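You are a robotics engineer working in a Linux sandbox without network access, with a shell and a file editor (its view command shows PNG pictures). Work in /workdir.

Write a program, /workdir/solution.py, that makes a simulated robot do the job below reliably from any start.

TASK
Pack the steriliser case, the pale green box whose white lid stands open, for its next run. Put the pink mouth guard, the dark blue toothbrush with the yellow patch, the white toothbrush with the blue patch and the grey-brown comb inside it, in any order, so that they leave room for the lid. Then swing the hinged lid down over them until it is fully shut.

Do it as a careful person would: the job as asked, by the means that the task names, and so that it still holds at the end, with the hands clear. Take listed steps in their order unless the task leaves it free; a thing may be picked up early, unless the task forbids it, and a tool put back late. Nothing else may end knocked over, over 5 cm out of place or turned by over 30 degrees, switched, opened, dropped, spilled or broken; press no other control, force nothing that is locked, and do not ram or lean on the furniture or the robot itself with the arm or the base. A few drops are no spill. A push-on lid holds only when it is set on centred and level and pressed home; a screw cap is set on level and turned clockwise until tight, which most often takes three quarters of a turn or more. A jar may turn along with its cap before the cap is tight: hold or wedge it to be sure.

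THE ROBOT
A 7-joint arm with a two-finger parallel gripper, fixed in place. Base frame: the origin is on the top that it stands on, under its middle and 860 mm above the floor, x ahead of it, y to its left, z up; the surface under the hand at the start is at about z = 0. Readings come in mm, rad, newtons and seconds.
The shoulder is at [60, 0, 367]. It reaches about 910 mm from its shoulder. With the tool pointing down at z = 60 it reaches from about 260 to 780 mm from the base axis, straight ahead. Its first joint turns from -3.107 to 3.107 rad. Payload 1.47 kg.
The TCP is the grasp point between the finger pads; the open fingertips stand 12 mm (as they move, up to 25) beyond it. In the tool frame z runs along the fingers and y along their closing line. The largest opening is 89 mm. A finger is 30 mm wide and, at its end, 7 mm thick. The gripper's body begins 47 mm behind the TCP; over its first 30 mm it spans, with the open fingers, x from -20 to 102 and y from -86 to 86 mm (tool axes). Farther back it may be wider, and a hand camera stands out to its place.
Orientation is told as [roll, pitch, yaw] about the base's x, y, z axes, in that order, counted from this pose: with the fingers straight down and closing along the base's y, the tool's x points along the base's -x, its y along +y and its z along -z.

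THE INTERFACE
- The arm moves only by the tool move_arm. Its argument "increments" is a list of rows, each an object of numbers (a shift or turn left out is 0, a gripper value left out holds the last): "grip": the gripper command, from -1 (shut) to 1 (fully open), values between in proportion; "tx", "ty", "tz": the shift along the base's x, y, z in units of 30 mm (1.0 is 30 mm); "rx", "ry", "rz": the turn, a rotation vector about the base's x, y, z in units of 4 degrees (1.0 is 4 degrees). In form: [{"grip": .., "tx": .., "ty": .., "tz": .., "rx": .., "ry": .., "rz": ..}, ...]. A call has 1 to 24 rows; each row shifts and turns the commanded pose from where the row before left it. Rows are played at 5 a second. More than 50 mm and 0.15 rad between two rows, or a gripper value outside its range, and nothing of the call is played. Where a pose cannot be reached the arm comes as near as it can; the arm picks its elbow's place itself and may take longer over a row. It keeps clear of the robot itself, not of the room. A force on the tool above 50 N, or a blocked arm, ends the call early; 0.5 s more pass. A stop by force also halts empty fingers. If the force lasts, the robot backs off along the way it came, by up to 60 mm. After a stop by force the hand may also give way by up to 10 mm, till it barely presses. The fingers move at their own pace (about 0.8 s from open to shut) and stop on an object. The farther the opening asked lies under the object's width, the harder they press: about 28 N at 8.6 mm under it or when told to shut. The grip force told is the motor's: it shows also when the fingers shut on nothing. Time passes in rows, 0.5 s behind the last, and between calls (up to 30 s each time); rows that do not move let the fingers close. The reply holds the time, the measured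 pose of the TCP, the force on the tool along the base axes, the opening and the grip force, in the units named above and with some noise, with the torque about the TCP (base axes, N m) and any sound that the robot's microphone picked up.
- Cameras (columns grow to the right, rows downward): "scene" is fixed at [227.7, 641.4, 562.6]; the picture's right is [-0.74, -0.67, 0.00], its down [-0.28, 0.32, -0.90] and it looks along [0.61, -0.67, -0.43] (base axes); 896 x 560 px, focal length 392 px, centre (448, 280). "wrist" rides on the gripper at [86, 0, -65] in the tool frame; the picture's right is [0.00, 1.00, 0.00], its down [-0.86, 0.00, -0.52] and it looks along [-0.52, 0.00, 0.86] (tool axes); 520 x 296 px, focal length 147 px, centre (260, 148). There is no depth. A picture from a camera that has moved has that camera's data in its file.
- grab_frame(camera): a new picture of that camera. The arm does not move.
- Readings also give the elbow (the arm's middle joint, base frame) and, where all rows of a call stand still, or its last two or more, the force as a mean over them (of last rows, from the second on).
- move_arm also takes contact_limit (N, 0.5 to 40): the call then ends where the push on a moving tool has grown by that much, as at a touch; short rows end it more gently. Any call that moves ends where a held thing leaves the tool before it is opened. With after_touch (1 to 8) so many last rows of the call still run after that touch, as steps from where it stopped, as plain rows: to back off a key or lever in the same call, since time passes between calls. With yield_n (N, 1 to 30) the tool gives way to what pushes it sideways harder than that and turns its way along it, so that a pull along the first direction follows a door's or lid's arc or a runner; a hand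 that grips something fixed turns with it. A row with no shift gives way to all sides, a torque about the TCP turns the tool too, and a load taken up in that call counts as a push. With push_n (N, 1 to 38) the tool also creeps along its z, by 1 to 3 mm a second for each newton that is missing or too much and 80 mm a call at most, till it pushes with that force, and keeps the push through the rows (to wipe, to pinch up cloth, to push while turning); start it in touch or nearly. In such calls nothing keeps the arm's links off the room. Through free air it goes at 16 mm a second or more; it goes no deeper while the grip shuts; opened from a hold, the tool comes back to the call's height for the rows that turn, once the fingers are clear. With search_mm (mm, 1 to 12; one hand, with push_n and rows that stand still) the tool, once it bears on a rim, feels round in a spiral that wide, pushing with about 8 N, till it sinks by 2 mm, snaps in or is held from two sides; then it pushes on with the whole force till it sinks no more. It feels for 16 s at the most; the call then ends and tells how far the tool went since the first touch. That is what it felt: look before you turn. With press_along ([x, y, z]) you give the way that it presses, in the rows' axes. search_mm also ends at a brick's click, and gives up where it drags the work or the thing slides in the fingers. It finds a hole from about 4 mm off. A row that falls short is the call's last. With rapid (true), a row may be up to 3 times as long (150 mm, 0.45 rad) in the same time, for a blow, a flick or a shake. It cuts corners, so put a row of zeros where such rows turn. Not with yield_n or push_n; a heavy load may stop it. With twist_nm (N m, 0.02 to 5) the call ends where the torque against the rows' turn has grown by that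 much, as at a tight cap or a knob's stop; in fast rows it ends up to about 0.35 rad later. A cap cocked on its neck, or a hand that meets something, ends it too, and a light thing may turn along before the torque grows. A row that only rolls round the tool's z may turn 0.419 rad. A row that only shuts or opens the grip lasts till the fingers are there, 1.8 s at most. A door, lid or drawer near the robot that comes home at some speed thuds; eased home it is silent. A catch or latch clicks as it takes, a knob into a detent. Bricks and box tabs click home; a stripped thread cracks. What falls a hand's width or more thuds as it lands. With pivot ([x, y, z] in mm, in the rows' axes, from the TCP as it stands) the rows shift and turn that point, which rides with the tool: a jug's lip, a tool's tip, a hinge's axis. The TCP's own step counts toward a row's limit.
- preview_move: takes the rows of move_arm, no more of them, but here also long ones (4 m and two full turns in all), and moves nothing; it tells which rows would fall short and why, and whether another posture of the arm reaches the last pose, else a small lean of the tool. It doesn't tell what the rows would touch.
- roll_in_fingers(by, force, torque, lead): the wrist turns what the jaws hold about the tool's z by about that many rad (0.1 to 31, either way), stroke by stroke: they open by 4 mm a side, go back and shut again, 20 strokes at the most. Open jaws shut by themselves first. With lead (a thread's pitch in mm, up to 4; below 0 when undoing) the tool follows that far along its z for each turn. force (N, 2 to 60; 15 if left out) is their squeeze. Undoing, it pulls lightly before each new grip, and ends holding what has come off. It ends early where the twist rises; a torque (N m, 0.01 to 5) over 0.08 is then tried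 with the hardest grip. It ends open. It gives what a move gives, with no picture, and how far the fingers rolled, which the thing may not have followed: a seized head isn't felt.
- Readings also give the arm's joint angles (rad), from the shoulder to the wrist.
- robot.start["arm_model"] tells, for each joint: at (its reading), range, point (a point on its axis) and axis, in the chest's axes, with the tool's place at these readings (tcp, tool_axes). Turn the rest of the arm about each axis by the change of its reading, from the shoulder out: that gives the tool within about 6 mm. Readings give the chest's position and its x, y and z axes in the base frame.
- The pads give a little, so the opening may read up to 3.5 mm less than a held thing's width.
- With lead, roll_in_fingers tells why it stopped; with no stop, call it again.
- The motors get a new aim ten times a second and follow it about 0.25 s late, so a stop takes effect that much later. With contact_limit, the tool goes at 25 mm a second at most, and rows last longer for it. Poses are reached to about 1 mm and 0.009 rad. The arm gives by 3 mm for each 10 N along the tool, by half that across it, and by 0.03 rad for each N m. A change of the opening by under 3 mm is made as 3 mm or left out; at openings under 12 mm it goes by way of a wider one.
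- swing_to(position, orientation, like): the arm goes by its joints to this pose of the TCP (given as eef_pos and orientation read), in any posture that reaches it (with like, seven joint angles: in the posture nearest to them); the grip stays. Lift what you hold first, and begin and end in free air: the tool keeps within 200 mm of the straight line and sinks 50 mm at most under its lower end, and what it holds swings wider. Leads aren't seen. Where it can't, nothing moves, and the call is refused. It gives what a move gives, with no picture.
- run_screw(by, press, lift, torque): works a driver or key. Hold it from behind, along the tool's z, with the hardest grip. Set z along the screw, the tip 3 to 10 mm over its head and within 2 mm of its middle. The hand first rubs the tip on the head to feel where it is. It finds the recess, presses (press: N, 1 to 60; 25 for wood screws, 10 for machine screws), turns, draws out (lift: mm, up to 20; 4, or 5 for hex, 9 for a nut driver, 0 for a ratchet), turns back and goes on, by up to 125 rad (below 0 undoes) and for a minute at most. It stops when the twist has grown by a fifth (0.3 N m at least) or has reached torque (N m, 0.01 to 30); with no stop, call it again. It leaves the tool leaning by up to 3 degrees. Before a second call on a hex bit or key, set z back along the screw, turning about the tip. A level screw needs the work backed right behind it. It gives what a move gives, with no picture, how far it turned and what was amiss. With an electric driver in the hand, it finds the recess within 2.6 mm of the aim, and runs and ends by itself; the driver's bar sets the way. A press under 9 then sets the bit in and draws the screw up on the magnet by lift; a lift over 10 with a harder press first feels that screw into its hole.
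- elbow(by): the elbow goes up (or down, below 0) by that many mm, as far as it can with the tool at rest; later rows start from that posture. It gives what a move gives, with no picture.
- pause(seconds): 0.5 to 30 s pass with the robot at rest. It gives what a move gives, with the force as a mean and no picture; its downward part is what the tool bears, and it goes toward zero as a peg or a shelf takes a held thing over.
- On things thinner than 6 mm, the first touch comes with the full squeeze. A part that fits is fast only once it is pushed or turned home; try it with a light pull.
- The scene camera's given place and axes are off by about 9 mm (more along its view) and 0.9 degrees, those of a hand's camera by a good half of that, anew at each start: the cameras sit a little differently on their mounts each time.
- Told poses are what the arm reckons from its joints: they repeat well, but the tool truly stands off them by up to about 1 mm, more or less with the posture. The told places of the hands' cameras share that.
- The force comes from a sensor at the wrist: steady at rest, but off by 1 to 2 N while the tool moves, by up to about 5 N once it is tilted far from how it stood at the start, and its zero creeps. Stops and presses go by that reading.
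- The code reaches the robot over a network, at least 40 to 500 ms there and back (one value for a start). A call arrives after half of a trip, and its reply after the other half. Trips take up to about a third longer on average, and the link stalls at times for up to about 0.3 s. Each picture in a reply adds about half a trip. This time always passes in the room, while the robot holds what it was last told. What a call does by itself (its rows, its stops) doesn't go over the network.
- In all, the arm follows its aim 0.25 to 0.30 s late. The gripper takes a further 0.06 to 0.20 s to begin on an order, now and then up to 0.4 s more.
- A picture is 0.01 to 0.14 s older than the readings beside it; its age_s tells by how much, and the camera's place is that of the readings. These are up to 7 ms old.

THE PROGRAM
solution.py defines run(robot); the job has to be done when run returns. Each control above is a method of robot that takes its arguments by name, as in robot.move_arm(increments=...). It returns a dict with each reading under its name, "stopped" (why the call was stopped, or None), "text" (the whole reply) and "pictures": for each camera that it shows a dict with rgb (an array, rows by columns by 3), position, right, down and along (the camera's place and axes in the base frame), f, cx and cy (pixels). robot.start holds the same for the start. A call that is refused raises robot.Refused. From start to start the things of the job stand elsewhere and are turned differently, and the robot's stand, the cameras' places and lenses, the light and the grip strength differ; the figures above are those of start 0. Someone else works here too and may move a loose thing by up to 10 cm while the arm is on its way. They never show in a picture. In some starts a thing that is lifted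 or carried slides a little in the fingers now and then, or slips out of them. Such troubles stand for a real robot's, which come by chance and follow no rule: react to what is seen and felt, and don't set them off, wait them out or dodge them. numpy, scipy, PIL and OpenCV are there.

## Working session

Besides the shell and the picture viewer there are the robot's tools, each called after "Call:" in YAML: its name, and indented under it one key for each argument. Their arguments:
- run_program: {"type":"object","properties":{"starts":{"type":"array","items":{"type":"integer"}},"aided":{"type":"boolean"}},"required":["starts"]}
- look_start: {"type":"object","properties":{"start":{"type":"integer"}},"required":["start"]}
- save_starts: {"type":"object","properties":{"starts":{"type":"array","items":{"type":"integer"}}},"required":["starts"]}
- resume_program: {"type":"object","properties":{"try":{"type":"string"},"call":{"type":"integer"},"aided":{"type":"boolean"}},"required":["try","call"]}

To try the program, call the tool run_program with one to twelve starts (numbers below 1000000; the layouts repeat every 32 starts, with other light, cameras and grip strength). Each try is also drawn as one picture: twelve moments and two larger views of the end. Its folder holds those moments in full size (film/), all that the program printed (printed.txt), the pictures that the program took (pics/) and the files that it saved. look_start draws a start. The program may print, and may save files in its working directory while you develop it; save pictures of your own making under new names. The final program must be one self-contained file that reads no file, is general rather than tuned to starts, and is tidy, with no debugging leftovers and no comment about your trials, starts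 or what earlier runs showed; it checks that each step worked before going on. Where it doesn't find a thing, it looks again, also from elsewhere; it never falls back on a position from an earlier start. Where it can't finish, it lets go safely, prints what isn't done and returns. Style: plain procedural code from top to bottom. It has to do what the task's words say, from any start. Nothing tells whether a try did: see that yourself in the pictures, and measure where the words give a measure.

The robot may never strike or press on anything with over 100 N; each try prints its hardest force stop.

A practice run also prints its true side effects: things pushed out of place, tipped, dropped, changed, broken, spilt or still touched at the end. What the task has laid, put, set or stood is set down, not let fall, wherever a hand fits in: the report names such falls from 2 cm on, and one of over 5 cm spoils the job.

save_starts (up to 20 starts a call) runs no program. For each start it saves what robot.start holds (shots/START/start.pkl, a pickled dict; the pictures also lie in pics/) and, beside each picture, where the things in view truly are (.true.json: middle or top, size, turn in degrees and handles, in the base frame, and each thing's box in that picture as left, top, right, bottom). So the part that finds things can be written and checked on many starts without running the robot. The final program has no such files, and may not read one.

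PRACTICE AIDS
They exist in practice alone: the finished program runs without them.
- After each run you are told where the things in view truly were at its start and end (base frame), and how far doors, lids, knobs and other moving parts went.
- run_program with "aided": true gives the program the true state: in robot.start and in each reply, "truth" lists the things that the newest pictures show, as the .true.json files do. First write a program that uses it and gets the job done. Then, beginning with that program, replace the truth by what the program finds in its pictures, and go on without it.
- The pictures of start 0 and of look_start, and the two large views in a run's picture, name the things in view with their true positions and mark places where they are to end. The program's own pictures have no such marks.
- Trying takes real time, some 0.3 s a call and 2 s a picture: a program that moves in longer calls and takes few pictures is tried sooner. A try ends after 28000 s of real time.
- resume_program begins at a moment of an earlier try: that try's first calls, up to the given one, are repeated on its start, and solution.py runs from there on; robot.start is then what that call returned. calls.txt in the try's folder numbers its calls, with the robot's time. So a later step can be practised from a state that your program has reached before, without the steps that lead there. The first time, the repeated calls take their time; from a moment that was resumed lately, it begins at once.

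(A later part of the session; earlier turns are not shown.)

```bash
cd /workdir && cat src/d_task.py
```

```text
# ---------------------------------------------------------------- picking a thing up

def grip_options(name):
    """Ways to hold a thing, in its frame: (point, heading of the tool, width held, room to open, cost)."""
    options, spare = [], 16
    if name == "mouth guard":
        # Its outline is half an ellipse. The jaws take the end of a leg and the far side of the arch, or one leg alone.
        half, depth = THINGS[name]["half"][0], 2 * THINGS[name]["half"][1]
        for angle in np.arange(-45, 46, 15) * DEG:
            line = np.array([np.cos(angle), np.sin(angle)]) * (1 if angle >= 0 else -1)
            arch = line * [half ** 2, depth ** 2] / np.linalg.norm(line * [half, depth])
            end = np.array([-half * np.sign(line[0]), 0])
            width = (arch - end) @ line
            cost = np.interp(abs(angle) / DEG, [0, 30, 45], [3, 0, 14])
            options.append(((arch + end) / 2 - [0, depth / 2], angle + np.pi / 2, width, width + spare, cost))
        for side, skew in itertools.product((-1, 1), (-20, 0, 20)):
            heading = (90 + side * (15 + skew)) * DEG
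            options.append((np.array([21. * side, -12.]), heading, 15., 15 + spare + abs(skew) / 4, 8 + abs(skew) / 3))
        return options
    width = 2 * THINGS[name]["half"][1]
    balance, shifts = (0, (0, -20, 20, -40, 40)) if name == "comb" else (12, (0, -20, 15, 30, 45))
    for shift, skew in itertools.product(shifts, np.array([0, -15, 15, -30, 30]) * DEG):
        room = width / np.cos(skew) + 30 * np.tan(abs(skew)) + spare
        options.append((np.array([balance + shift, 0.]), skew, width, room, (shift / 11) ** 2 + 0.6 * abs(skew) / DEG))
    return options


def grasp_choices(job, name):
    """Poses of the tool that hold the thing with both fingertips below its middle, cheapest first."""
    pose = job["seen"][name]
    inside = within_walls(job, pose[0])
    yaw = np.arctan2(pose[1][1, 0], pose[1][0, 0])
    choices = []
    for point, heading, width, room, cost in grip_options(name):
        hand, under = hand_points(room), place_points(pose, [*point, 0])
        # Round a thing that lies on top of others the fingers reach deeper than its underside.
        depth = np.clip(local_points(job["case"]["pose"], under)[2] - FLOOR_Z if inside else under[2], -4, 10)
        for flip, pitch, roll in itertools.product((0, np.pi), range(-32, 33, 8), (0, -3, 3, -7, 7, -12, 12)):
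            axes = tool_axes(yaw + heading + flip, pitch * DEG, roll * DEG)
            if (width + 10) * abs(axes[2, 1]) - max(depth, 0) > 0.46 * THINGS[name]["height"]:
                continue
            lift = 15 * abs(axes[2, 0]) + (width / 2 + 10) * abs(axes[2, 1]) - depth
            to_low_corner = axes[:, 0] * [1, 1, 0] * np.clip(28 * axes[2, 0], -10, 10)
            grasp = (under + lift * Z + to_low_corner - tip_reach(width) * axes[:, 2], axes)
            total = cost + max(0.3 * pitch, -0.5 * pitch) * max(1., width / 30) + abs(roll) * (width + 10) / 25
            total += awkwardness(job, grasp) + 12 * times_failed(job, grasp) ** 2 - 6 * is_over(job, grasp, 15)
            choices.append({"pose": grasp, "near": just_above(grasp), "room": room, "hand": hand, "cost": total,
                            "width": width, "depth": depth})
            choices[-1]["dev"] = (point.round().tolist(), round(heading / DEG), round(flip), pitch, roll)  # DEV
    return sorted(choices, key=lambda choice: choice["cost"])


def times_failed(job, pose):
    return sum(apart(failed, pose) < 25 for failed in job["failed"])


def is_over(job, pose, tolerance):
    return min(apart(job["aim"], sink(pose, job["aim"][0][2])) for sink in (backed_off, at_height)) < tolerance


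def just_above(pose):
    return backed_off(pose, pose[0][2] + 30)


def best_choice(job, name, choices):
    """The best of the poses at a thing that leaves room for the hand, with a clear way to just above it."""
    loose = [thing_box(other, pose) for other, pose in job["seen"].items() if other != name]
    clear = []
    for choice in choices:
        points = arm_points(job, choice["pose"], choice["hand"])
        gap = clearance(points, fixed_boxes(job))
        if gap > 1.5:
            choice["cost"] += 0.3 * max(0., 12 - gap) ** 2 + 3 * max(0., 5 - clearance(points, loose))
            choice["cost"] += 20 * (not in_sight(job, choice["near"], job["seen"][name][0]))
            choice["dev"] += (round(gap),)  # DEV
            clear.append(choice)
        if len(clear) == 200:
            break
    for choice in sorted(clear, key=lambda choice: choice["cost"])[:40]:
        near = choice["near"]
        ways = ([[near]] if is_over(job, near, 35) else []) + ways_over(job, near, (CLEAR_Z, TRAVEL_Z))
        choice["way"] = first_clear(job, ways, choice["hand"])
        if choice["way"]:
            print("  grasp", name, choice["dev"], round(choice["cost"], 1), "twist", round(twist_of(job, choice["pose"]) / DEG))  # DEV
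            return choice
    print("  no grasp", name, len(clear))  # DEV
    return None


def approach(job, name, choices_for):
    """Bring the fingers just above the thing, looking from on high and again from there. Gives the pose chosen."""
    for looks in range(8):
        choice = best_choice(job, name, choices_for(job, name))
        if choice is None:
            return None
        way = choice["way"]
        close = len(way) == 1 or apart(way[-2], job["aim"]) < 20
        job["stage"] = ("near " if close else "hover ") + name  # DEV
        set_grip(job, choice["room"])
        if looks and apart(way[-1], job["aim"]) < 5 + 2 * looks:
            return choice
        if not travel(job, way if close else way[:-1]):
            job["failed"].append(choice["pose"])
        view = look(job)
        hidden = not choice["room"] or not in_sight(job, view["tool"], thing_points(name, job["seen"][name]))
        if note_thing(job, view, name)[0] <= 0 and not hidden:
            job["failed"].append(choice["pose"])
            return None
        if not close:
            note_others(job, view)
    return None


def squared_up(name, pose):
    """A thing's pose in the tool's frame once the jaws have shut: they turn a straight thing in line with them."""
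    if name == "mouth guard":
        return pose
    up, side = unit(pose[1][:, 2] * [1, 0, 1]), Y * np.sign(pose[1][1, 1])
    axes = np.column_stack([np.cross(side, up), side, up])
    return PAD - axes @ (local_points(pose, PAD) * [1, 0, 1]), axes


def reach_down(job, name, pose):
    """Go down to the pose, or till the fingers touch. Gives by how much they stayed above it."""
    z = pose[0][2]
    if name not in job["handled"]:
        move(job, [backed_off(pose, z + 22), backed_off(pose, z + 1)], 3., contact_limit=4.5)
    elif move(job, [backed_off(pose, z + 22)], 3., contact_limit=3.5):
        creep(job, backed_off(pose, z + 1))
    return job["aim"][0][2] - z


def pick_up(job, name, grasp):
    """Go down round the thing, grip it and lift it a little. True if it is then in the hand."""
    job["stage"] = "grasp " + name  # DEV
    pose, z = grasp["pose"], grasp["pose"][0][2]
    if reach_down(job, name, pose) < (grasp["depth"] + 11 if name in job["handled"] else 7):
        job["handled"].add(name)
        job["laid"].discard(name)
        # With the jaws nearly shut, the fingertips go on down to what the thing lies on.
        set_grip(job, grasp["width"] + 6)
        creep(job, backed_off(pose, z - 1.5))
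        if abs(set_grip(job, 0.) - grasp["width"]) < (8 if name == "mouth guard" else 4):
            in_hand = squared_up(name, local_pose(job["aim"], job["seen"][name]))
            job["held"] = {"name": name, "pose": in_hand, "width": job["reply"]["width"], "from": job["aim"],
                           "lowest": 125., "blocked": []}
            move(job, [backed_off(pose, z + 40)], 8., contact_limit=10)
            if job["held"]:
                return True
    job["failed"].append(pose)
    set_grip(job, grasp["room"])
    move(job, [backed_off(job["aim"], z + 40)], 15.)
    return False


def hemmed_in(job, name):
    """Whether no grasp of the thing is left but a very tight one."""
    grasp = best_choice(job, name, grasp_choices(job, name))
    return grasp is None or grasp["cost"] > 38


def way_out(job, name):
    """The level shift that gives the hand most room above the thing; zero if it has room enough."""
    column = job["seen"][name][0] + np.arange(0, 101, 10)[:, None] * Z
    shifts = [length * turn(Z * angle * DEG)[:, 0] for length in (0, 20, 35) for angle in range(0, 360, 10)]
    return max(shifts, key=lambda shift: min(70, clearance(column + shift, fixed_boxes(job))) - 0.6 * np.linalg.norm(shift))


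def rake_choices(job, name):
    """Poses that bring the shut fingertips as far behind the thing as they fit, cheapest first."""
    pose, shift, hand = job["seen"][name], way_out(job, name), hand_points(0.)
    out, side = unit(shift), unit(np.cross(Z, shift))
    choices = []
    for share in (0, -0.3, 0.3, -0.6, 0.6) if shift.any() else ():
        spot = place_points(pose, share * THINGS[name]["half"][0] * X)
        body = thing_points(name, pose) - spot
        far_edge = spot + out * (body[np.abs(body @ side) < 15] @ out).min()
        for heading, lean, behind in itertools.product((-90, 90, -70, 70, -110, 110), (0, 15, 27, 36), (13, 9, 6, 2, -6)):
            axes = turn(side * lean * DEG) @ tool_axes(np.arctan2(out[1], out[0]) + heading * DEG)
            tool = far_edge - behind * out + 0.1 * lean * Z - tip_reach(0.) * axes[:, 2], axes
            hooked = tool[0] - max(0, 11 - behind) * out, axes
            if clearance(place_points(hooked, hand), [(job["case"]["pose"], *BUTTON)]) < 8:
                continue
            cost = 8 * abs(share) + 0.15 * lean + 0.2 * abs(abs(heading) - 90) + 2.5 * (13 - behind)
            cost += awkwardness(job, tool) + 12 * times_failed(job, tool) ** 2 - 6 * is_over(job, tool, 15)
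            choices.append({"pose": tool, "near": (tool[0] + 25 * Z, axes), "room": 0., "hand": hand, "cost": cost,
                            "hooked": hooked, "shift": shift})
            choices[-1]["dev"] = ("rake", shift.round().tolist(), share, heading, lean, behind)  # DEV
    return sorted(choices, key=lambda choice: choice["cost"])


def rake(job, name, choice):
    """Hook the thing and slide it to where the jaws fit round it. A gap too narrow is widened by nudging the case."""
    job["stage"] = "drag " + name  # DEV
    job["handled"].add(name)
    job["failed"].append(choice["pose"])
    z = choice["hooked"][0][2]
    move(job, [at_height(choice["pose"], z + 16), at_height(choice["hooked"], z + 16)], 2., contact_limit=3.5)
    creep(job, at_height(job["aim"], z))
    move(job, [(job["aim"][0] + choice["shift"], job["aim"][1])], 2.5, push_n=2.5, press_along=[0, 0, -1])
    move(job, [just_above(job["aim"])], 15.)
    find_case(job)


def let_go(job):
    held, job["held"] = job["held"], None
    set_grip(job, held["width"] + 9)


def put_back(job):
    """Set the held thing down where it was taken from, or else on whatever is below it."""
    goal = job["held"]["from"]
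    job["stage"] = "back"  # DEV
    if not carry(job, just_above(goal)):
        goal = at_height(job["aim"], goal[0][2])
    if job["held"]:
        move(job, [goal], 2., contact_limit=3)
    if job["held"]:
        let_go(job)
    move(job, [just_above(job["aim"])], 15.)


# ---------------------------------------------------------------- laying it in the case

def plan_release(job):
    """The pose, in the case's frame, that lays the held thing flat and near its place with room for the hand."""
    held, name = job["held"], job["held"]["name"]
    boxes = case_boxes({"pose": ORIGIN, "lid": job["case"]["lid"]})
    hand, body = hand_points(held["width"] + 8), thing_points(name, held["pose"])
    up = held["pose"][1][:, 2]
    headings = np.arange(-180, 1, 15) * DEG if name == "mouth guard" else (0., np.pi)
    level = np.arctan2(up[0], -up[2])
    shifts = np.array(list(itertools.product((-12., 0., 12.), np.arange(-30., 31, 3), [0.])))
    best = (np.inf, None)
    for heading, share, roll in itertools.product(headings, (1, 0.6, 0.3), (0, -8, 8, -15, 15)):
        axes = tool_axes(heading, share * level, roll * DEG)
        points = body @ axes.T
        spot = np.array([*THINGS[name]["slot"], 0.]) - points.mean(axis=0)
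        spot[2] = FLOOR_Z - min(points[:, 2].min(), (hand @ axes.T)[:, 2].min())
        spots = spot + shifts
        gap = clearance(spots[:, None] + hand @ axes.T, boxes)
        margin = ([105, 47] - np.abs(spots[:, None] + points)[..., :2]).min(axis=(1, 2))
        drop = spot[2] + points[:, 2].mean() - FLOOR_Z
        pose = in_case(job, (spot, axes))
        cost = np.linalg.norm(shifts, axis=1) + 4 * np.maximum(0, 8 - gap) + 4 * np.maximum(0, 8 - margin)
        cost += drop + 0.2 * abs(roll) + awkwardness(job, pose)
        cost += abs(twist_of(job, pose) - twist_of(job, job["aim"])) * (12 if within_walls(job, job["aim"][0]) else 2)
        for blocked in held["blocked"]:
            cost += 5 * np.maximum(0, 9 - np.linalg.norm((spots - blocked)[:, :2], axis=1))
        if cost.min() < best[0]:
            best = (cost.min(), (spots[cost.argmin()], axes))
            dev = (round(heading / DEG), round(share * level / DEG), roll, spots[cost.argmin()].round().tolist(), round(gap[cost.argmin()]), round(margin[cost.argmin()]), round(drop))  # DEV
    print("  release", name, dev)  # DEV
    return best[1]


def over_release(job, release):
    """The pose over the case, clear of the rim and away from the lid, from which a thing is lowered."""
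    return in_case(job, ([release[0][0], -25., release[0][2] + 85], release[1]))


def carry(job, goal):
    """Take the held thing to a pose, as low as there is room. True if it got there.

    For the next go it steps out from under an overhang if there is no way, and picks a higher way after a touch.
    """
    held = job["held"]
    ends = [(place_points(job["case"]["pose"], [x, -45, 0]), goal[1]) for x in (-225, 225)]
    detour = [min(ends, key=lambda end: apart(end, job["aim"]))]
    ways = ways_over(job, goal, (held["lowest"], CLEAR_Z, TRAVEL_Z + 10, TRAVEL_Z + 35), ([], detour))
    way = first_clear(job, ways, np.vstack([hand_points(held["width"]), thing_points(held["name"], held["pose"])]))
    print("  way", way and [pose[0].round().tolist() for pose in way])  # DEV
    if way is None:
        move(job, [(job["aim"][0] + way_out(job, held["name"]), job["aim"][1])], 5., contact_limit=2)
    elif travel(job, way, 25.):
        return True
    else:
        held["lowest"] = CLEAR_Z
    return False


def lower(job, release):
    """Lower the held thing till it touches. True if it is still held and rests at a height that makes sense."""
    job["stage"] = "lower " + job["held"]["name"]  # DEV
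    z = release[0][2]
    pile = min(22, sum(THINGS[name]["height"] for name in job["laid"]))
    if move(job, [in_case(job, at_height(release, z + rise)) for rise in (70, pile + 12)], 5., contact_limit=3.5):
        creep(job, in_case(job, at_height(release, z - 9)))
    height = local_points(job["case"]["pose"], job["reply"]["eef_pos"])[2] - z
    print("  height", round(height, 1))  # DEV
    return bool(job["held"]) and height < pile + 15


def lay_in(job):
    """Carry the held thing over the case, see how it sits, lower it and let go. True if it was laid."""
    held, measured = job["held"], False
    for _ in range(8):
        job["stage"] = "carry " + held["name"]  # DEV
        if not (job["held"] and carry(job, over_release(job, plan_release(job)))):
            continue
        view = look(job)
        held["pose"] = fit_held(view, held["name"], held["pose"])
        report(job, held["name"], 0, place_pose(view["tool"], held["pose"]))  # DEV
        if not measured and (held["blocked"] or case_has_moved(job, view)):
            measured = bool(find_case(job))
        release = plan_release(job)
        if apart(over_release(job, release), job["aim"]) > 40:
            continue
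        laid = lower(job, release)
        if laid:
            let_go(job)
            job["laid"].add(held["name"])
        move(job, [in_case(job, at_height(release, release[0][2] + 70)), over_release(job, release)], 15.)
        if laid:
            return True
        held["blocked"].append(release[0])
    if job["held"]:
        put_back(job)
    return False


def is_packed(job, name):
    """Whether the thing, as last seen, is in the case: laid there, or fallen in and below the lid."""
    heights = local_points(job["case"]["pose"], thing_points(name, job["seen"][name]))[:, 2]
    return within_walls(job, job["seen"][name][0]) and (name in job["laid"] or heights.max() < HINGE[2])


def pack(job, name):
    """Bring one thing into the case. After a miss or a slip it is looked for and taken again. True if it is in."""
    raked = 0
    for attempt in range(8):
        if (attempt or name not in job["seen"]) and (not find(job, name) or is_packed(job, name)):
            break
        if attempt > 1.5 * raked and hemmed_in(job, name):
            raked += 1
            choice = approach(job, name, rake_choices)
            if choice:
                rake(job, name, choice)
                continue
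        grasp = approach(job, name, grasp_choices)
        if grasp and pick_up(job, name, grasp) and lay_in(job):
            view = find_case(job)[-1]
            job["stage"] = "laid " + name  # DEV
            note_thing(job, view, name)
            if is_packed(job, name):
                break
        print("  RETRY", name)  # DEV
    return name in job["seen"] and within_walls(job, job["seen"][name][0])


# ---------------------------------------------------------------- shutting the lid

def jaws_round_lid(angle, heading):
    """The pose, in the case's frame, in which the lid's free edge leans on the inside of the front finger."""
    lean = max(0., 30 * DEG - angle)
    free_edge = HINGE + turn(-X * angle) @ [0, -LID_REACH, 0]
    return free_edge + turn(X * lean) @ [0, 25., tip_reach(50.) - 14], turn(X * lean) @ tool_axes(heading)


def lid_height(job, heading):
    """Feel with the shut fingers how high the top of the lid lies near its free edge; None if it isn't there."""
    def feeler(height):
        return in_case(job, ([0, -40., height + tip_reach(0.)], tool_axes(heading)))

    set_grip(job, 0.)
    if not travel(job, [at_height(feeler(95.), job["aim"][0][2]), feeler(95.)]) or not creep(job, feeler(RIM_Z)):
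        return None
    if local_points(job["case"]["pose"], job["aim"][0])[2] - tip_reach(0.) > SHUT_Z:
        move(job, [feeler(RIM_Z)], 1., contact_limit=5)
    return local_points(job["case"]["pose"], job["aim"][0])[2] - tip_reach(0.)


def shut_lid(job):
    """Take the lid's free edge loosely between the jaws and lead it down along its arc. True if it is then shut."""
    find_case(job)
    job["stage"] = "lid"  # DEV
    first = job["case"]["lid"] - 8 * DEG
    angles = np.interp(np.arange(72), [0, 16, 36, 71], [first, 45 * DEG, 7 * DEG, -1 * DEG])
    arcs = {heading: [in_case(job, jaws_round_lid(angle, heading)) for angle in angles] for heading in (0., np.pi)}
    heading = min(arcs, key=lambda heading: sum(awkwardness(job, pose) for pose in arcs[heading]))
    arc = arcs[heading]
    set_grip(job, 50.)
    if not go_over(job, at_height(arc[0], TRAVEL_Z)) or not move(job, arc[:1], 4., contact_limit=4):
        move(job, [at_height(job["aim"], TRAVEL_Z)], 15.)
        return False
    move(job, arc, contact_limit=8)
    position, axes = local_pose(job["case"]["pose"], job["aim"])
    move(job, [in_case(job, (position + [0, -14, 3], axes))], 3., contact_limit=8)
    move(job, [in_case(job, (position + [0, -25, 42], axes))], 15.)
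    height = lid_height(job, heading)
    print("  lid top", height)  # DEV
    move(job, [at_height(job["aim"], TRAVEL_Z)], 25.)
    return height is not None and height < SHUT_Z


# ---------------------------------------------------------------- the job

def run(robot):
    start = robot.start
    robot = spy(robot)  # DEV
    job = {
        "robot": robot, "reply": start, "aim": measured_pose(start),
        "shoulder": np.add(start["chest position"], start["arm_model"]["point"][1]),
        "mount": local_pose(measured_pose(start), camera_pose(start["pictures"]["wrist"])),
        "camera": (0., np.zeros(3)),  # how well the fingers matched, and how far the camera sits off its mount
        "case": None, "held": None,
        "seen": {}, "margin": {},  # each thing's last known pose, and how clearly it showed
        "ground": {},  # where each thing lay before it was handled
        "handled": set(), "laid": set(),
        "failed": [],  # grasps that came to nothing
    }
    robot.job = job  # DEV
    missing, shut = list(THINGS), False
    try:
        ahead = bearing(job, job["aim"][0])
        any(swing_to(job, lookout(job, share * ahead, 440, pitch)) for share in (1, 0.8) for pitch in (10, 0))
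        for view in find_case(job):
            note_others(job, view)
        for name in 2 * list(THINGS):
            if name in missing and pack(job, name):
                missing.remove(name)
        shut = not missing and any(shut_lid(job) for _ in range(3))
    except (Unfinished, robot.Refused) as reason:
        print("Stopped:", reason)
        if job["held"]:
            put_back(job)
    go_over(job, at_height(job["aim"], TRAVEL_Z))
    set_grip(job, OPEN)
    for name in missing:
        print(f"Not done: the {name} is not in the case.")
    for name in sorted(set(THINGS) - set(missing) - job["laid"]):
        print(f"Not done: the {name} fell into the case instead of being set down.")
    print("The case is packed and its lid is shut." if shut else "Not done: the lid is not shut.")
```

```bash
cd /workdir && cat src/c1_match.py
```

```text
# ---------------------------------------------------------------- what things look like
# A model is a list of cues. An edge cue is a line that should show as an edge. A band cue is a line that
# should have more of some quality than two lines beside it. A quality weighs log red, green, blue and grain.

RED, BLUE, YELLOW = np.array([1, -1, 0, 0]), np.array([-1, 0, 1, 0]), np.array([0, 1, -1, 0])
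VIOLET, LIGHT, GRAIN = np.array([0.4, -1, 0.6, 0]), np.array([0.2, 0.3, 0.5, 0]), np.array([0, 0, 0, 1])


def edge(weight, *lines, gain=1.5):
    middles = np.vstack([(line[1:] + line[:-1]) / 2 for line in lines])
    along = unit(np.vstack([np.diff(line, axis=0) for line in lines]))
    return {"weight": weight, "gain": gain, "points": [middles, middles + along]}


def band(weight, quality, middle, one_side, other_side, allowance=0.):
    return {"weight": weight, "quality": quality.astype(np.float32), "allowance": allowance,
            "points": np.broadcast_arrays(middle, one_side, other_side)}


def stripe(weight, quality, line, reach, allowance=0.):
    return band(weight, quality, line, line + reach * Y, line - reach * Y, allowance)


def along_x(first, last, y, z, count):
    return np.linspace((first, y, z), (last, y, z), count)


def both_sides(line):
    return line, line * [1, -1, 1]


def both_ends(line):
    return line, line * [-1, 1, 1]


def brush_model(end, handle, patch_on_handle, patch_on_ground):
    head, patch, butt = along_x(7 - end, 22 - end, 0, 7, 3), along_x(-11, 3, 0, 7, 4), along_x(end - 9, end - 4, 0, 6, 2)
    return [stripe(1, patch_on_ground, patch, 13),
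            band(1, patch_on_handle, patch, (-31, 0, 6), (19, 0, 7)),
            stripe(1, handle, along_x(14, end - 12, 0, 7, 8), 12),
            stripe(0.4, handle, along_x(-50, -27, 0, 5, 4), 9),
            band(0.3, handle, butt, butt + 14 * X, butt + 14 * X),
            band(0.12, 1.2 * GRAIN, head, (-end - 6, 4, 7), (-end - 6, -4, 7), allowance=0.5),
            edge(1, *both_sides(along_x(10, end - 12, 6, 6, 8)), *both_sides(along_x(-52, -24, 3.5, 5, 4)))]


def comb_model():
    teeth, tips = along_x(-57, 57, -4, 4, 12), np.vstack(both_ends(np.linspace((58, -9, 4), (58, 1, 4), 2)))
    beside = teeth + 26 * Y, teeth - 18 * Y
    beyond = (tips * [1.27, 1, 1],) * 2
    return [band(1.2, GRAIN / 1.6 - LIGHT / 0.6, teeth, *beside),
            band(0.8, GRAIN / 1.6 - LIGHT / 0.6, tips, *beyond),
            *[band(0.25, hue / 0.15, teeth, *beside, allowance=2.2) for hue in (RED, -RED, YELLOW, -YELLOW)],
            edge(1, *both_sides(along_x(-63, 63, 15, 4, 11))),
            edge(0.5, *both_ends(np.linspace((65, -14, 4), (65, 14, 4), 5))),
            edge(0.05, along_x(-63, 63, 6, 6, 9))]


def near_comb_model():
    """The comb from so near that its single teeth show."""
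    teeth, tips = along_x(-58, 58, -11, 4, 12), np.vstack(both_ends(np.linspace((61, -9, 4), (61, 1, 4), 2)))
    return [edge(1.2, *[np.linspace(tooth - 3 * Y, tooth + 13 * Y, 3) for tooth in teeth], gain=3),
            edge(1.4, along_x(-63, 63, 15, 5, 11), along_x(-63, 63, 6, 6, 11), gain=3),
            edge(0.5, *both_ends(np.linspace((65, 6, 5), (65, 14, 5), 3)), gain=3),
            band(0.7, 1.5 * GRAIN, teeth, teeth - 9 * Y, teeth - 9 * Y),
            band(0.5, 1.5 * GRAIN, tips, tips * [1.17, 1, 1], tips * [1.17, 1, 1])]


def arch(half, count, z=8.):
    angles = np.linspace(6, 174, count) * DEG
    return np.column_stack([half * np.cos(angles), (half + 12) * np.sin(angles) - 21, np.full(count, z)])


def guard_model():
    ends, crimson = arch(23.5, 2), RED / 0.35 - YELLOW / 0.7
    thirds = zip(*[np.split(arch(half, 15), 3) for half in (23.5, 37, 9)])
    return [*[band(0.8, crimson, *third) for third in thirds],
            band(0.5, crimson, ends, ends - 12 * Y, ends - 12 * Y),
            edge(1, arch(30, 15), arch(16.5, 9))]


def rim_line(inset):
    """The case's rim with its rounded corners, that far inside its outer edge."""
    angles = np.linspace(0, 90, 5) * DEG
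    corner = CASE_HALF - 25 + (25 - inset) * np.column_stack([np.cos(angles), np.sin(angles)])
    quarter = np.vstack([corner[0] * [[1, 0], [1, 0.5]], corner, corner[-1] * [[0.75, 1], [0.5, 1], [0.25, 1], [0, 1]]])
    half = np.vstack([quarter, quarter[-2::-1] * [-1, 1]])
    return np.pad(np.vstack([half, half[-2::-1] * [1, -1]]), ((0, 0), (0, 1)), constant_values=RIM_Z)


def case_model():
    tubes, ends = both_sides(along_x(-80, 80, TUBE_Y, TUBE_Z, 9)), np.vstack(both_sides(along_x(-85, 85, TUBE_Y, TUBE_Z, 2)))
    return [stripe(1.5, VIOLET / 0.15, np.vstack(tubes), 9),
            band(0.4, VIOLET / 0.15, ends, ends * [1.15, 1, 1], ends * [1.15, 1, 1]),
            band(0.5, -RED / 0.1, rim_line(3)[::2], rim_line(-7)[::2], rim_line(-7)[::2]),
            edge(1.5, rim_line(1)), edge(1, rim_line(WALL))]


def lid_model():
    side = np.linspace((CASE_HALF[0], -15, LID_THICK / 2), (CASE_HALF[0], 5 - LID_REACH, LID_THICK / 2), 9)
    return [edge(1, *both_ends(side)), *[edge(0.7, along_x(-105, 105, -LID_REACH, z, 13)) for z in (0, LID_THICK)]]


def fingers_model():
    """The outline of the open fingertips from the hand's camera, in the tool's frame."""
    lines = [((14, 51.5, 1), (14, 51.5, 10), 4), ((14, 51, 11), (14, 46.5, 11), 6),
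             ((12, 45, 11), (-13, 45, 11), 9), ((-15, 45, 9), (-15, 45, -16), 9)]
    return [edge(1, *[side for line in lines for side in both_sides(np.linspace(*line))])]


TUBE_Y, TUBE_Z = 51., 53.
MODELS = {
    "comb": [comb_model(), near_comb_model()],
    "blue toothbrush": [brush_model(82, BLUE / 0.55 - LIGHT / 1.5, YELLOW / 0.8, YELLOW / 0.4)],
    "white toothbrush": [brush_model(86, LIGHT / 0.3 + BLUE / 0.3, BLUE / 0.7 - LIGHT / 1.2, BLUE / 0.35)],
    "mouth guard": [guard_model()],
    "case": [case_model()],
    "lid": [lid_model()],
    "fingers": [fingers_model()],
}


# ---------------------------------------------------------------- matching models to pictures

def camera_pose(picture):
    return np.array(picture["position"], float), np.column_stack([picture[axis] for axis in ("right", "down", "along")])


def blur(image, sigma):
    return cv2.GaussianBlur(image, (0, 0), sigma)


def make_view(picture, correction):
    """A picture made ready for matching: its qualities, and its edges' directions from coarse to fine."""
    rgb = np.asarray(picture["rgb"], np.float32)
    down, right = np.gradient(blur(rgb, 0.7), axis=(0, 1))
    doubled = np.dstack([(down ** 2 - right ** 2).mean(axis=2), (-2 * right * down).mean(axis=2)])
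    edges = doubled / (2.2 * blur((right ** 2 + down ** 2).mean(axis=2), 2.) + 6)[..., None]
    logs = np.log(rgb + 12)
    grey = logs.mean(axis=2)
    grain = np.log(blur(np.abs(grey - blur(grey, 1.3)), 1.2) + 0.01)
    return {"pose": place_pose(camera_pose(picture), (correction, np.eye(3))), "f": picture["f"],
            "centre": np.float32([picture["cx"], picture["cy"]]) - 0.5, "free": np.ones(grey.shape, np.float32),
            "qualities": np.dstack([blur(logs, 0.6), grain]),
            "edges": [blur(edges, 3.5) * 2.6, blur(edges, 1.7) * 1.7, blur(edges, 0.7) * 1.15]}


def pixels_of(view, points):
    """Where points, given in the camera's frame, fall in its picture."""
    return (points[..., :2] * (view["f"] / np.maximum(points[..., 2:], 1.)) + view["centre"]).astype(np.float32)


def sample(image, pixels):
    return cv2.remap(image, pixels, None, cv2.INTER_LINEAR)


def hiding(view, boxes):
    """The view with those parts of its picture left out that the boxes cover."""
    free = view["free"].copy()
    for pose, low, high in boxes:
        points = local_points(view["pose"], place_points(pose, box_points(low, high, 30.)))
        if (points[:, 2] > 10).any():
            cv2.fillConvexPoly(free, cv2.convexHull(np.int32(pixels_of(view, points[points[:, 2] > 10]).round())), 0.)
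    return dict(view, free=free)


def without_hand(view, tool, opening):
    gap, tip = opening / 2 - 1, tip_reach(opening)
    parts = [((-16, gap, tip - 42), (16, gap + 12, tip)), ((-16, gap + 4, -60), (16, gap + 40, tip - 42)),
             ((-20, 0, -60), (22, 50, -41))]
    return hiding(view, [((tool[0], tool[1] * [1, side, 1]), low, high) for side in (1, -1) for low, high in parts])


def cue_fit(view, cue, origins, axes, level):
    """How well one cue holds at each of many poses, given in the camera's frame."""
    first, *others = [pixels_of(view, origins + np.float32(points) @ axes) for points in cue["points"]]
    shown = np.array([sample(view["free"], pixels) for pixels in (first, *others)])
    free = shown[0] * (0.75 * shown[1:].max(axis=0) + 0.25 * shown[1:].min(axis=0))
    if "quality" in cue:
        middle, *sides = [sample(view["qualities"], pixels) @ cue["quality"] for pixels in (first, *others)]
        fit = np.tanh(cue["allowance"] + middle - np.where(shown[1:] < shown[1:].max(axis=0), -np.inf, sides).max(axis=0))
    else:
        (u, v), field = np.moveaxis(others[0] - first, 2, 0), sample(view["edges"][level], first)
        fit = np.tanh(cue["gain"] * (field[..., 0] * (u * u - v * v) + field[..., 1] * 2 * u * v) / (u * u + v * v + 1e-9))
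    # What is hidden counts a little, as a poor fit.
    return np.average(free * np.maximum(fit, -0.5) + 0.25 * (1 - free), axis=1, weights=0.3 + 0.7 * free)


def match(view, name, poses, level):
    """How well a thing's best model fits the view at each of many poses: near 0 for chance, near 1 for a full fit."""
    origins = local_points(view["pose"], poses[0]).astype(np.float32)[:, None]
    axes = (poses[1].transpose(0, 2, 1) @ view["pose"][1]).astype(np.float32)
    scores = []
    for model in MODELS[name]:
        misses = [(1 - cue_fit(view, cue, origins, axes, level)) ** 2 for cue in model]
        scores.append(1 - np.sqrt(np.average(misses, axis=0, weights=[cue["weight"] for cue in model])))
        if len(origins) == 1 and scores[-1] == max(scores): view["parts"] = [round(1 - float(m[0]) ** .5, 2) for m in misses]  # DEV
    return np.max(scores, axis=0)


def poses_of(states):
    """A state is x, y, z, yaw, pitch, roll and, for the case, the lid's angle."""
    return states[..., :3], Rotation.from_euler("ZYX", states[..., 3:6]).as_matrix()


def state_of(pose):
    return np.r_[pose[0], Rotation.from_matrix(pose[1]).as_euler("ZYX")]


def climb(rate, states, moves, rounds=18, tries=70):
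    """Improve the states by random mixes of the moves, ever smaller. Gives (score, state), best first."""
    random = np.random.default_rng(0)
    states = np.array(states, float)
    for done in np.arange(rounds) / rounds:
        size = (len(states), tries, len(moves))
        mix = random.normal(size=size) * (random.random(size) < 0.6) * 0.04 ** done
        mix[:, 0] = 0
        trials = states[:, None] + mix @ moves
        scores = rate(trials.reshape(-1, states.shape[1]), int(3 * done)).reshape(-1, tries)
        states = trials[np.arange(len(states)), scores.argmax(axis=1)]
    return sorted(zip(scores.max(axis=1), states), key=score_of, reverse=True)


def likely_states(view, name, z, count=14):
    """Rough level poses at the height z: the model is turned about each spot that looks like its first cue."""
    cue = MODELS[name][0][0]
    anchors = cue["points"][0][1::3]
    steps = np.arange(-600., 600, 3)
    grid = np.dstack([*np.meshgrid(steps, steps), np.full((len(steps),) * 2, z + anchors[0, 2])])
    grid += place_points(view["pose"], 400 * Z) * [1, 1, 0]
    pixels = pixels_of(view, local_points(view["pose"], grid))
    free, quality = sample(view["free"], pixels), sample(view["qualities"] @ cue["quality"], pixels)
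    free = np.float32(free > 0.99)
    peak = free * (blur(quality * free, 1.6) / (blur(free, 1.6) + 1e-4) - blur(quality * free, 7) / (blur(free, 7) + 1e-4))
    peak *= peak == cv2.dilate(peak, np.ones((11, 11)))
    spots = grid.reshape(-1, 3)[np.argsort(-peak.ravel())[:min(100, 240 // len(anchors))]]
    yaws = np.arange(0, 360, 6) * DEG
    turned = np.array([np.r_[-turn(Z * yaw) @ anchor, yaw, 0, 0] for yaw in yaws for anchor in anchors])
    states = np.pad(spots, ((0, 0), (0, 3)))[:, None] + turned
    scores = match(view, name, poses_of(states.reshape(-1, 6)), 1).reshape(len(spots), -1)
    best = states[np.arange(len(spots)), scores.argmax(axis=1)]
    return best[np.argsort(-scores.max(axis=1))[:count]]


def camera_correction(start, picture):
    """How far the hand's camera sits off its stated place, from where the open fingers show in two pictures."""
    first = start["pictures"]["wrist"]
    view = make_view(dict(first, rgb=np.maximum(first["rgb"], picture["rgb"])), np.zeros(3))
    tool = measured_pose(start)

    def rate(shifts, level):
        return match(view, "fingers", (tool[0] - shifts @ view["pose"][1].T, np.tile(tool[1], (len(shifts), 1, 1))), level)

    shifts = np.array(list(itertools.product(range(-12, 13, 2), range(-12, 13, 2), range(-27, 28, 3))))
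    return climb(rate, shifts[np.argsort(-rate(shifts, 1))[:8]], 1.5 * np.eye(3))[0]


def fit_case(view, states, moves):
    """The best (score, case) near the states. The case rests on the counter, though perhaps tilted by its cord."""
    def rate(states, level):
        states[:, 2] = np.abs(states[:, 4:6]) @ (CASE_HALF - 10)
        origins, axes = poses_of(states)
        lids = origins + axes @ HINGE, axes @ Rotation.from_rotvec(-states[:, 6:] * X).as_matrix()
        return (0.75 * match(view, "case", (origins, axes), level) + 0.25 * match(view, "lid", lids, level)
                - 0.002 * states[:, 2])

    best = [state for _, state in climb(rate, states, moves, 12, 50)[:3]]
    score, state = climb(lambda states, _: rate(states, 2), best, moves / 2, 30)[0]
    return score, {"state": state, "pose": poses_of(state), "lid": state[6]}


def search_case(view, known):
    """The best (score, case) anywhere in the view, with the hinge tried on either side."""
    rough = [np.r_[state, 101 * DEG] for state in likely_states(view, "case", 0., 6)] + [case["state"] for case in known]
    states = [state + flip * np.eye(7)[3] for state in rough for flip in (0, np.pi)]
    return fit_case(view, states, np.diag([9., 9., 0., 5 * DEG, 1.5 * DEG, 1 * DEG, 5 * DEG]))


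def fit_thing(view, name, states, ground, aslant):
    """(score, state) near each of the states. Only with aslant may the thing lean or lie above the ground."""
    def rate(states, level):
        states[:, 2] = np.maximum(states[:, 2], ground + 0.8 * np.abs(states[:, 4:6]) @ THINGS[name]["half"])
        raised = states[:, 2] - ground + np.abs(states[:, 4:6]).sum(axis=1) * THINGS[name]["half"][0]
        return match(view, name, poses_of(states), level) - 0.02 * np.log1p(raised)

    moves = np.diag([7., 7., 0., 7 * DEG, 0., 0.])[[0, 1, 3]]
    fits = climb(rate, states, moves)
    tilts = np.eye(6)[4:] * 6 * DEG * unit(np.array(THINGS[name]["half"]))[:, None]
    for _, state in fits[:4] if aslant else []:
        nearer = np.r_[12 * unit(view["pose"][0] - state[:3]), 0, 0, 0]
        leaning = [state + rise * nearer + pitch * tilts[0] for rise, pitch in ((0, 0), (1, -1), (1, 1), (3, -3), (3, 3))]
        fits += climb(rate, leaning, np.vstack([moves / 2, nearer, tilts]), 30, 50)
    return fits


def fit_held(view, name, pose):
    """The pose, in the tool's frame, of a held thing that may have slid along the pads or tipped between them."""
    def poses(states):
        turns = Rotation.from_rotvec(states[..., 2:] * Y).as_matrix()
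        return PAD + turns @ (pose[0] - PAD) + states[..., :2] @ [np.cross(pose[1][:, 2], Y), Y], turns @ pose[1]

    def rate(states, level):
        return match(view, name, place_pose(view["tool"], poses(states)), level) - np.abs(states) @ [0.0025, 0.005, 0.5]

    return poses(climb(rate, [(slide, 0, 0) for slide in range(-30, 31, 10)], np.diag([5, 1, 4 * DEG]))[0][1])
```

```bash
cd /workdir && cat src/c2_see.py src/dev.py; cat t_det.py; cat lg2.sh
```

```text
# ---------------------------------------------------------------- looking for things

def look(job):
    """A new view from the hand's camera. The first ones with open jaws also tell where the camera truly sits."""
    picture = job["robot"].grab_frame(camera="wrist")["pictures"]["wrist"]
    if job["camera"][0] < 0.72 and job["reply"]["width"] > OPEN - 2:
        job["camera"] = max(job["camera"], camera_correction(job["robot"].start, picture), key=score_of)
        print("  camera", np.round(job["camera"][0], 2), job["camera"][1].round(1))  # DEV
    tool = place_pose(camera_pose(picture), local_pose(job["mount"], ORIGIN))
    return dict(without_hand(make_view(picture, job["camera"][1]), tool, job["reply"]["width"]), tool=tool)


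def sight(job, view, name):
    """The likeliest (margin, pose) of a thing in the view; with a margin above 0 it counts as seen.

    A thing is most likely near where it last was. It lies flat on the counter until it has been handled.
    After that it may lie aslant, in the case or on top of something.
    """
    known, handled = job["seen"].get(name), name in job["handled"]
    shown = hiding(view, fixed_boxes(job))
    counter = hiding(shown, [(job["case"]["pose"], (*-CASE_HALF, 0), (*CASE_HALF, RIM_Z))])
    floor = place_points(job["case"]["pose"], FLOOR_Z * Z)[2]
    grounds = [(0., counter), (floor, dict(view, free=shown["free"] - counter["free"])), (RIM_Z, view)]
    sights = []
    for ground, part in grounds if handled else grounds[:1]:
        states = list(likely_states(part, name, ground))
        for aside, flip in itertools.product((-20, 0, 20), (0, np.pi)) if known else []:
            guess = place_pose(known, (aside * Y, turn(Z * flip)))
            states.append(state_of(at_height(guess, ground)) * [1, 1, 1, 1, 0, 0])
        for score, state in fit_thing(part, name, states, ground, handled):
            inside = within_walls(job, state[:3])
            strayed = np.linalg.norm(state[:2] - known[0][:2]) if known else np.inf
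            score -= 0.06 * (ground != floor * inside)
            if handled:
                score += np.interp(strayed, [40, 200, 400], [0.11, 0, -0.2]) + 0.08 * inside * within_walls(job, known[0])
            else:
                score += np.interp(strayed, [10, 25], [0.06, 0])
            sights.append((score - THINGS[name]["sure"], poses_of(state)))
    return max(sights, key=score_of)


def note_thing(job, view, name):
    """Note where the view shows the thing, if it does. Gives the likeliest (margin, pose) either way."""
    margin, pose = sight(job, view, name)
    report(job, name, margin, pose)  # DEV
    if margin > 0:
        job["seen"][name], job["margin"][name] = pose, margin
    return margin, pose


def note_others(job, view):
    """Note the things still untouched that the view shows about as clearly as any view before."""
    for name in set(THINGS) - job["handled"]:
        margin, pose = sight(job, view, name)
        if margin > max(0., job["margin"].get(name, 0.) - 0.05):
            if name not in job["seen"] or apart(pose, job["seen"][name]) > 25: report(job, name, margin, pose)  # DEV
            job["seen"][name], job["margin"][name], job["ground"][name] = pose, margin, pose[0]


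def lookout(job, angle, radius, pitch):
    return job["shoulder"] * [1, 1, 0] + turn(Z * angle) @ [radius, 0, TRAVEL_Z], tool_axes(angle, pitch * DEG)


def lookouts(job):
    """High poses, well short of the walls, from which the whole counter shows: an outer ring, then an inner one."""
    here = bearing(job, job["aim"][0]) / DEG
    rings = [(440, 24, (-66, -22, 22, 66)), (280, 5, (-88, -44, 0, 44, 88))]
    return [lookout(job, angle * DEG, radius, pitch)
            for radius, pitch, angles in rings for angle in sorted(angles, key=lambda angle: abs(angle - here))]


def close_looks(job, point):
    """Poses that look down on a point from different sides, the best first."""
    def cost(pose):
        cramped = clearance(arm_points(job, pose, hand_points(OPEN)), fixed_boxes(job)) < 20
        return awkwardness(job, pose) + 300 * cramped + 60 * (not in_sight(job, pose, spot)) + apart(pose, (spot, pose[1])) / 5

    spot = np.array([*point[:2], FLOOR_Z])
    sides = [[backed_off((spot, tool_axes(bearing(job, spot) + twist * DEG, pitch * DEG)), z)
              for pitch in (0, -15, 15, -30) for z in (CLEAR_Z, TRAVEL_Z)] for twist in (0, -60, 60, -120, 120)]
    return sorted((min(side, key=cost) for side in sides), key=cost)


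def on_known_ground(job, point):
    """Whether a point is near where loose things have been seen to lie, so that the hand can safely go over it."""
    return any(np.linalg.norm(point - spot) < 330 for spot in job["ground"].values())


def find(job, name):
    """Look from above where the thing last was, then from the lookouts, and closely at whatever resembles it."""
    job["stage"] = "lost " + name  # DEV
    hunches = [job["seen"][name][0]] if name in job["seen"] else []
    queue = [pose for spot in hunches for pose in close_looks(job, spot)[:3]] + lookouts(job)
    queue += [close_looks(job, spot)[0] for spot in job["ground"].values()]
    while queue:
        if not go_over(job, queue.pop(0)):
            continue
        set_grip(job, OPEN)
        view = look(job)
        note_others(job, view)
        margin, (spot, _) = note_thing(job, view, name)
        if margin > 0:
            return True
        fresh = len(hunches) < 6 and all(np.linalg.norm((spot - hunch)[:2]) > 60 for hunch in hunches)
        if margin > -0.09 and fresh and on_known_ground(job, spot):
            hunches.append(spot)
            queue.insert(0, close_looks(job, spot)[0])
    return False


def measure_case(job):
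    """Measure the open case from straight above. Gives that view, or None if the case doesn't show there."""
    job["stage"] = "case"  # DEV
    for along in (0., 40., -40.):
        above = [in_case(job, ([along, -10., TRAVEL_Z], tool_axes(heading))) for heading in (0, np.pi)]
        if go_over(job, min(above, key=lambda pose: awkwardness(job, pose) + apart(pose, job["aim"]) / 30)):
            if not job["held"]:
                set_grip(job, OPEN)
            view = look(job)
            score, case = search_case(view, [job["case"]])
            report_case(job, score, case)  # DEV
            if score > 0.48:
                shift, job["case"] = np.linalg.norm(case["pose"][0] - job["case"]["pose"][0]), case
                if shift < 40:
                    return view
    return None


def find_case(job):
    """Look round for the case and measure it. Gives the views that were taken, the one from above last."""
    view = job["case"] and measure_case(job)
    views, queue = [], [at_height(job["aim"], TRAVEL_Z)] + lookouts(job)
    while not view:
        if not queue:
            raise Unfinished("the open case doesn't show from anywhere")
        job["stage"] = "survey"  # DEV
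        if go_over(job, queue.pop(0)):
            views.append(look(job))
            score, case = search_case(views[-1], [])
            report_case(job, score, case)  # DEV
            if score > 0.42:
                job["case"] = case
                view = measure_case(job)
    return views + [view]


def case_has_moved(job, view):
    score, case = fit_case(view, [job["case"]["state"]] * 3, np.diag([7., 7., 0., 3 * DEG, 0., 0., 0.]))
    print("  case check", round(score, 2), round(apart(case["pose"], job["case"]["pose"]), 1))  # DEV
    return score < 0.22 or apart(case["pose"], job["case"]["pose"]) > 10


import builtins as _b
def print(*a):
    with open("log.txt", "a") as f: _b.print(*a, file=f)
    if a and str(a[0])[:1] != " ": _b.print(*a)
import pickle as _pk
_LOG = []; _T = {}
class spy:
    def __init__(s, robot): s.robot = robot; s.job = None
    def __getattr__(s, k): return getattr(s.robot, k)
    def grab_frame(s, camera):
        reply = s.robot.grab_frame(camera=camera); r = s.job["reply"]
        _LOG.append({"camera": camera, "truth": reply.get("truth"), "eef_pos": r["eef_pos"], "orientation": r["orientation"], "width": r["width"], "clock": r["clock"], "stage": s.job.get("stage"),
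                     "job": _pk.loads(_pk.dumps({k: v for k, v in s.job.items() if k not in ("robot", "reply")}))})
        _T.clear()
        for t in reply.get("truth") or []:
            _T[("white toothbrush" if t["size"][2] > 170 else "blue toothbrush") if t["name"] == "toothbrush" else t["name"]] = t
        _pk.dump(_LOG, open("looks.pkl", "wb"))
        return reply
def report(job, name, margin, pose):
    c = place_points(pose, THINGS[name]["height"] / 2 * Z); st = state_of(pose)
    err = "err %s t%d" % (((c - _T[name]["centre"]) @ pose[1]).round().astype(int).tolist(), _T[name]["tilt"]) if name in _T else ""
    print("  see#%d %s: %s %.2f %s %s %s" % (len(_LOG) - 1, job.get("stage").split()[0], name, margin, c.round().astype(int).tolist(), (st[3:] / DEG).round().astype(int).tolist(), err))
def report_case(job, score, case):
    st = case["state"]; err = ""
    if "UV steriliser" in _T and "UV steriliser lid" in _T:
        err = "err %s %.1f" % (((place_points(case["pose"], 35 * Z) - _T["UV steriliser"]["centre"]) @ case["pose"][1]).round().astype(int).tolist(), st[6] / DEG - _T["UV steriliser lid"]["now"])
    print("  see#%d %s: case %.2f %s %s %s" % (len(_LOG) - 1, job.get("stage"), score, st[:3].round().astype(int).tolist(), (st[3:] / DEG).round(1).tolist(), err))
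def trace(job, aim):
    r = job["reply"]
    extra = [l for l in r["text"].split("\n") if l.startswith("heard")]
    print("   t%.0f %s p%s e%.1f w%.1f F%s q%s %s %s" % (r["clock"], job.get("stage"), np.round(r["eef_pos"]).astype(int).tolist(), np.linalg.norm(aim[0] - r["eef_pos"]), r["width"], r["contact_force"], np.round(r["joint angles"], 1).tolist(), extra or "", ("TOUCH" if "as much as was asked" in r["stopped"] else "STOP " + r["stopped"][:160]) if r["stopped"] else ""))
from vz import *
from multiprocessing import Pool
loadsrc('c1_match'); cv2.setNumThreads(1)
names=[n for n in NAMES if any(a in n for a in sys.argv[1].split(','))]; stages=sys.argv[2].split(',')
def work(d):
    out=[]
    for l,v,T,now in walk(d,stages):
        c=l['c']; case=tcase(T); v=G['hiding'](v,G['fixed_boxes']({'case':case})+[(case['pose'],(-115,-65,0),(115,65,70))])
        for n in names:
            if l['stage'].split()[0] in('hover','near') and n not in l['stage']: continue
            if T[n]['centre'][2]>8 or (T[n]['tilt']>150): continue
            o,R=tpose(T[n])
            F=G['climb'](lambda s,k:G['match'](v,n,G['poses_of'](s),k),G['likely_states'](v,n,0.),np.diag([7.,7.,0.,.122,0.,0.])[[0,1,3]])
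            good=[f for f in F if np.linalg.norm(f[1][:3]-o)<14]; bad=[f for f in F if np.linalg.norm(f[1][:3]-o)>=45]
            r={'file':l['file'],'n':n,'stage':l['stage'],'in':n in now,'dist':np.linalg.norm(o-v['pose'][0]),'true':(o,R),'c':c,'good':good[0] if good else (0,None),'bad':bad[0] if bad else (0,None),'top':F[0]}
            for k in('good','bad'):
                if r[k][1] is not None: v['parts']=[]; G['match'](v,n,G['poses_of'](r[k][1][None]),2); r[k+'p']=v['parts']
            out.append(r)
    return out
def crop(r,pose):
    p=fix(loadpic(r['file']),np.r_[r['c'],0,0,0]); return patch(p,pose[0]+[0,0,6],pose[1][:,0],-pose[1][:,1],260,110,1.)
if __name__=='__main__':
    t=time.time(); A=sum(Pool(2).map(work,runs()),[]); print('time',time.time()-t,len(A)); ims=[];lab=[]
    for n in names:
        B=[r for r in A if r['n']==n]; P=[r for r in B if r['in'] and r['dist']<560]
        q=lambda x:np.percentile(x,[0,5,10,25,50,75,90,95,100]).round(2)
        print(n,len(P),'\n true',q([r['good'][0] for r in P]),'\n false',q([r['bad'][0] for r in B]))
        best={}
        for r in B: k=r['file'].split('/')[1]; best[k]=(max(best.get(k,(0,0))[0],r['good'][0]),max(best.get(k,(0,0))[1],r['bad'][0]))
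        print(' per run',[(k[4:],round(float(a),2),round(float(b),2)) for k,(a,b) in sorted(best.items(),key=lambda x:x[1][0]-x[1][1])[:4]])
        E=np.array([np.r_[((r['good'][1][:3]-r['true'][0])@r['true'][1])[:2],(np.degrees(r['good'][1][3]-np.arctan2(r['true'][1][1,0],r['true'][1][0,0]))+90)%180-90] for r in P if r['good'][0]>.5])
        print(' err',E.mean(0).round(1),E.std(0).round(1),abs(E).max(0).round(1))
        for r in sorted(P,key=lambda r:r['good'][0])[:12]: ims.append(crop(r,r['true'])); lab.append('T %.2f %s\n%s'%(r['good'][0],r['file'][5:-10].replace('start','').replace('/pics',''),r.get('goodp','')))
        for r in sorted(B,key=lambda r:-r['bad'][0])[:6]: ims.append(crop(r,G['poses_of'](r['bad'][1]))); lab.append('F %.2f %s\n%s'%(r['bad'][0],r['file'][5:-10].replace('start','').replace('/pics',''),r['badp']))
    grid(ims,6,'v/m.jpg',[s.replace('0.','.').replace(', ',' ') for s in lab])
# compact story of a run
d=$(ls -d /workdir/runs/$1)
awk '/^  grasp /{g=$0; next} /see#.*(near|lost|laid)/{s=$0; if ($0 ~ /laid/) print; next} /^   t[0-9]+ (grasp|drag) /{ if (g!="") {print s; print g; g=""}; match($0,/p\[[^]]*\]/); p=substr($0,RSTART,RLENGTH); sub(/.*, /,"",p); sub(/\]/,"",p); match($0,/w[0-9.]+ F/); w=substr($0,RSTART,RLENGTH-4); l=l" z"p w ($0~/TOUCH/?"T":"") ($0~/STOP/?"S":""); next} { if (l!="") {print "   " l; l=""} } /DROP|RETRY|height|slipped|no grasp|lid top|Not done|Stopped/{print}' $d/log.txt | sed 's/toothbrush/tb/; s/mouth guard/guard/; s/, /,/g; s/\.0\b//g; s/ twist.*//' | cut -c1-130
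```

```bash
cd /workdir && (time ./py t_det.py comb,tooth,guard survey,case,hover) 2>&1 | tail -30
```

```text
time 73.81573867797852 415
comb 67 
 true [0.   0.   0.71 0.82 0.85 0.88 0.89 0.9  0.91] 
 false [0.48 0.53 0.54 0.57 0.6  0.62 0.64 0.68 0.77]
 per run [('start6', 0.87, 0.77), ('start38', 0.88, 0.73), ('start41', 0.88, 0.7), ('start34', 0.84, 0.64)]
 err [-0.5  0.7 -0. ] [2.1 2.9 0.7] [ 7.4 10.6  3. ]
blue toothbrush 81 
 true [0.   0.43 0.57 0.73 0.79 0.86 0.88 0.9  0.92] 
 false [0.28 0.3  0.31 0.33 0.36 0.38 0.42 0.43 0.52]
 per run [('start34', 0.85, 0.52), ('start49', 0.84, 0.45), ('start35', 0.87, 0.46), ('start60', 0.88, 0.45)]
 err [-0.4 -2.3 -0.4] [2.2 2.1 0.9] [6.6 7.8 3.5]
white toothbrush 83 
 true [0.   0.   0.   0.42 0.73 0.81 0.84 0.84 0.86] 
 false [0.34 0.36 0.38 0.41 0.45 0.48 0.53 0.57 0.61]
 per run [('start59', 0.74, 0.57), ('start43', 0.82, 0.61), ('start6', 0.77, 0.54), ('start44', 0.8, 0.57)]
 err [0.2 0.3 0.2] [2.  2.1 0.9] [6.4 4.8 3.3]
mouth guard 81 
 true [0.   0.   0.   0.67 0.78 0.81 0.84 0.86 0.88] 
 false [0.29 0.32 0.34 0.37 0.4  0.43 0.45 0.46 0.49]
 per run [('start10', 0.79, 0.48), ('start43', 0.81, 0.49), ('start6', 0.77, 0.46), ('start0', 0.78, 0.44)]
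 err [-0.3  0.6  0.2] [2.6 2.6 5.3] [ 6.8  8.8 24.8]

real	1m15.543s
user	2m10.546s
sys	0m2.214s
```

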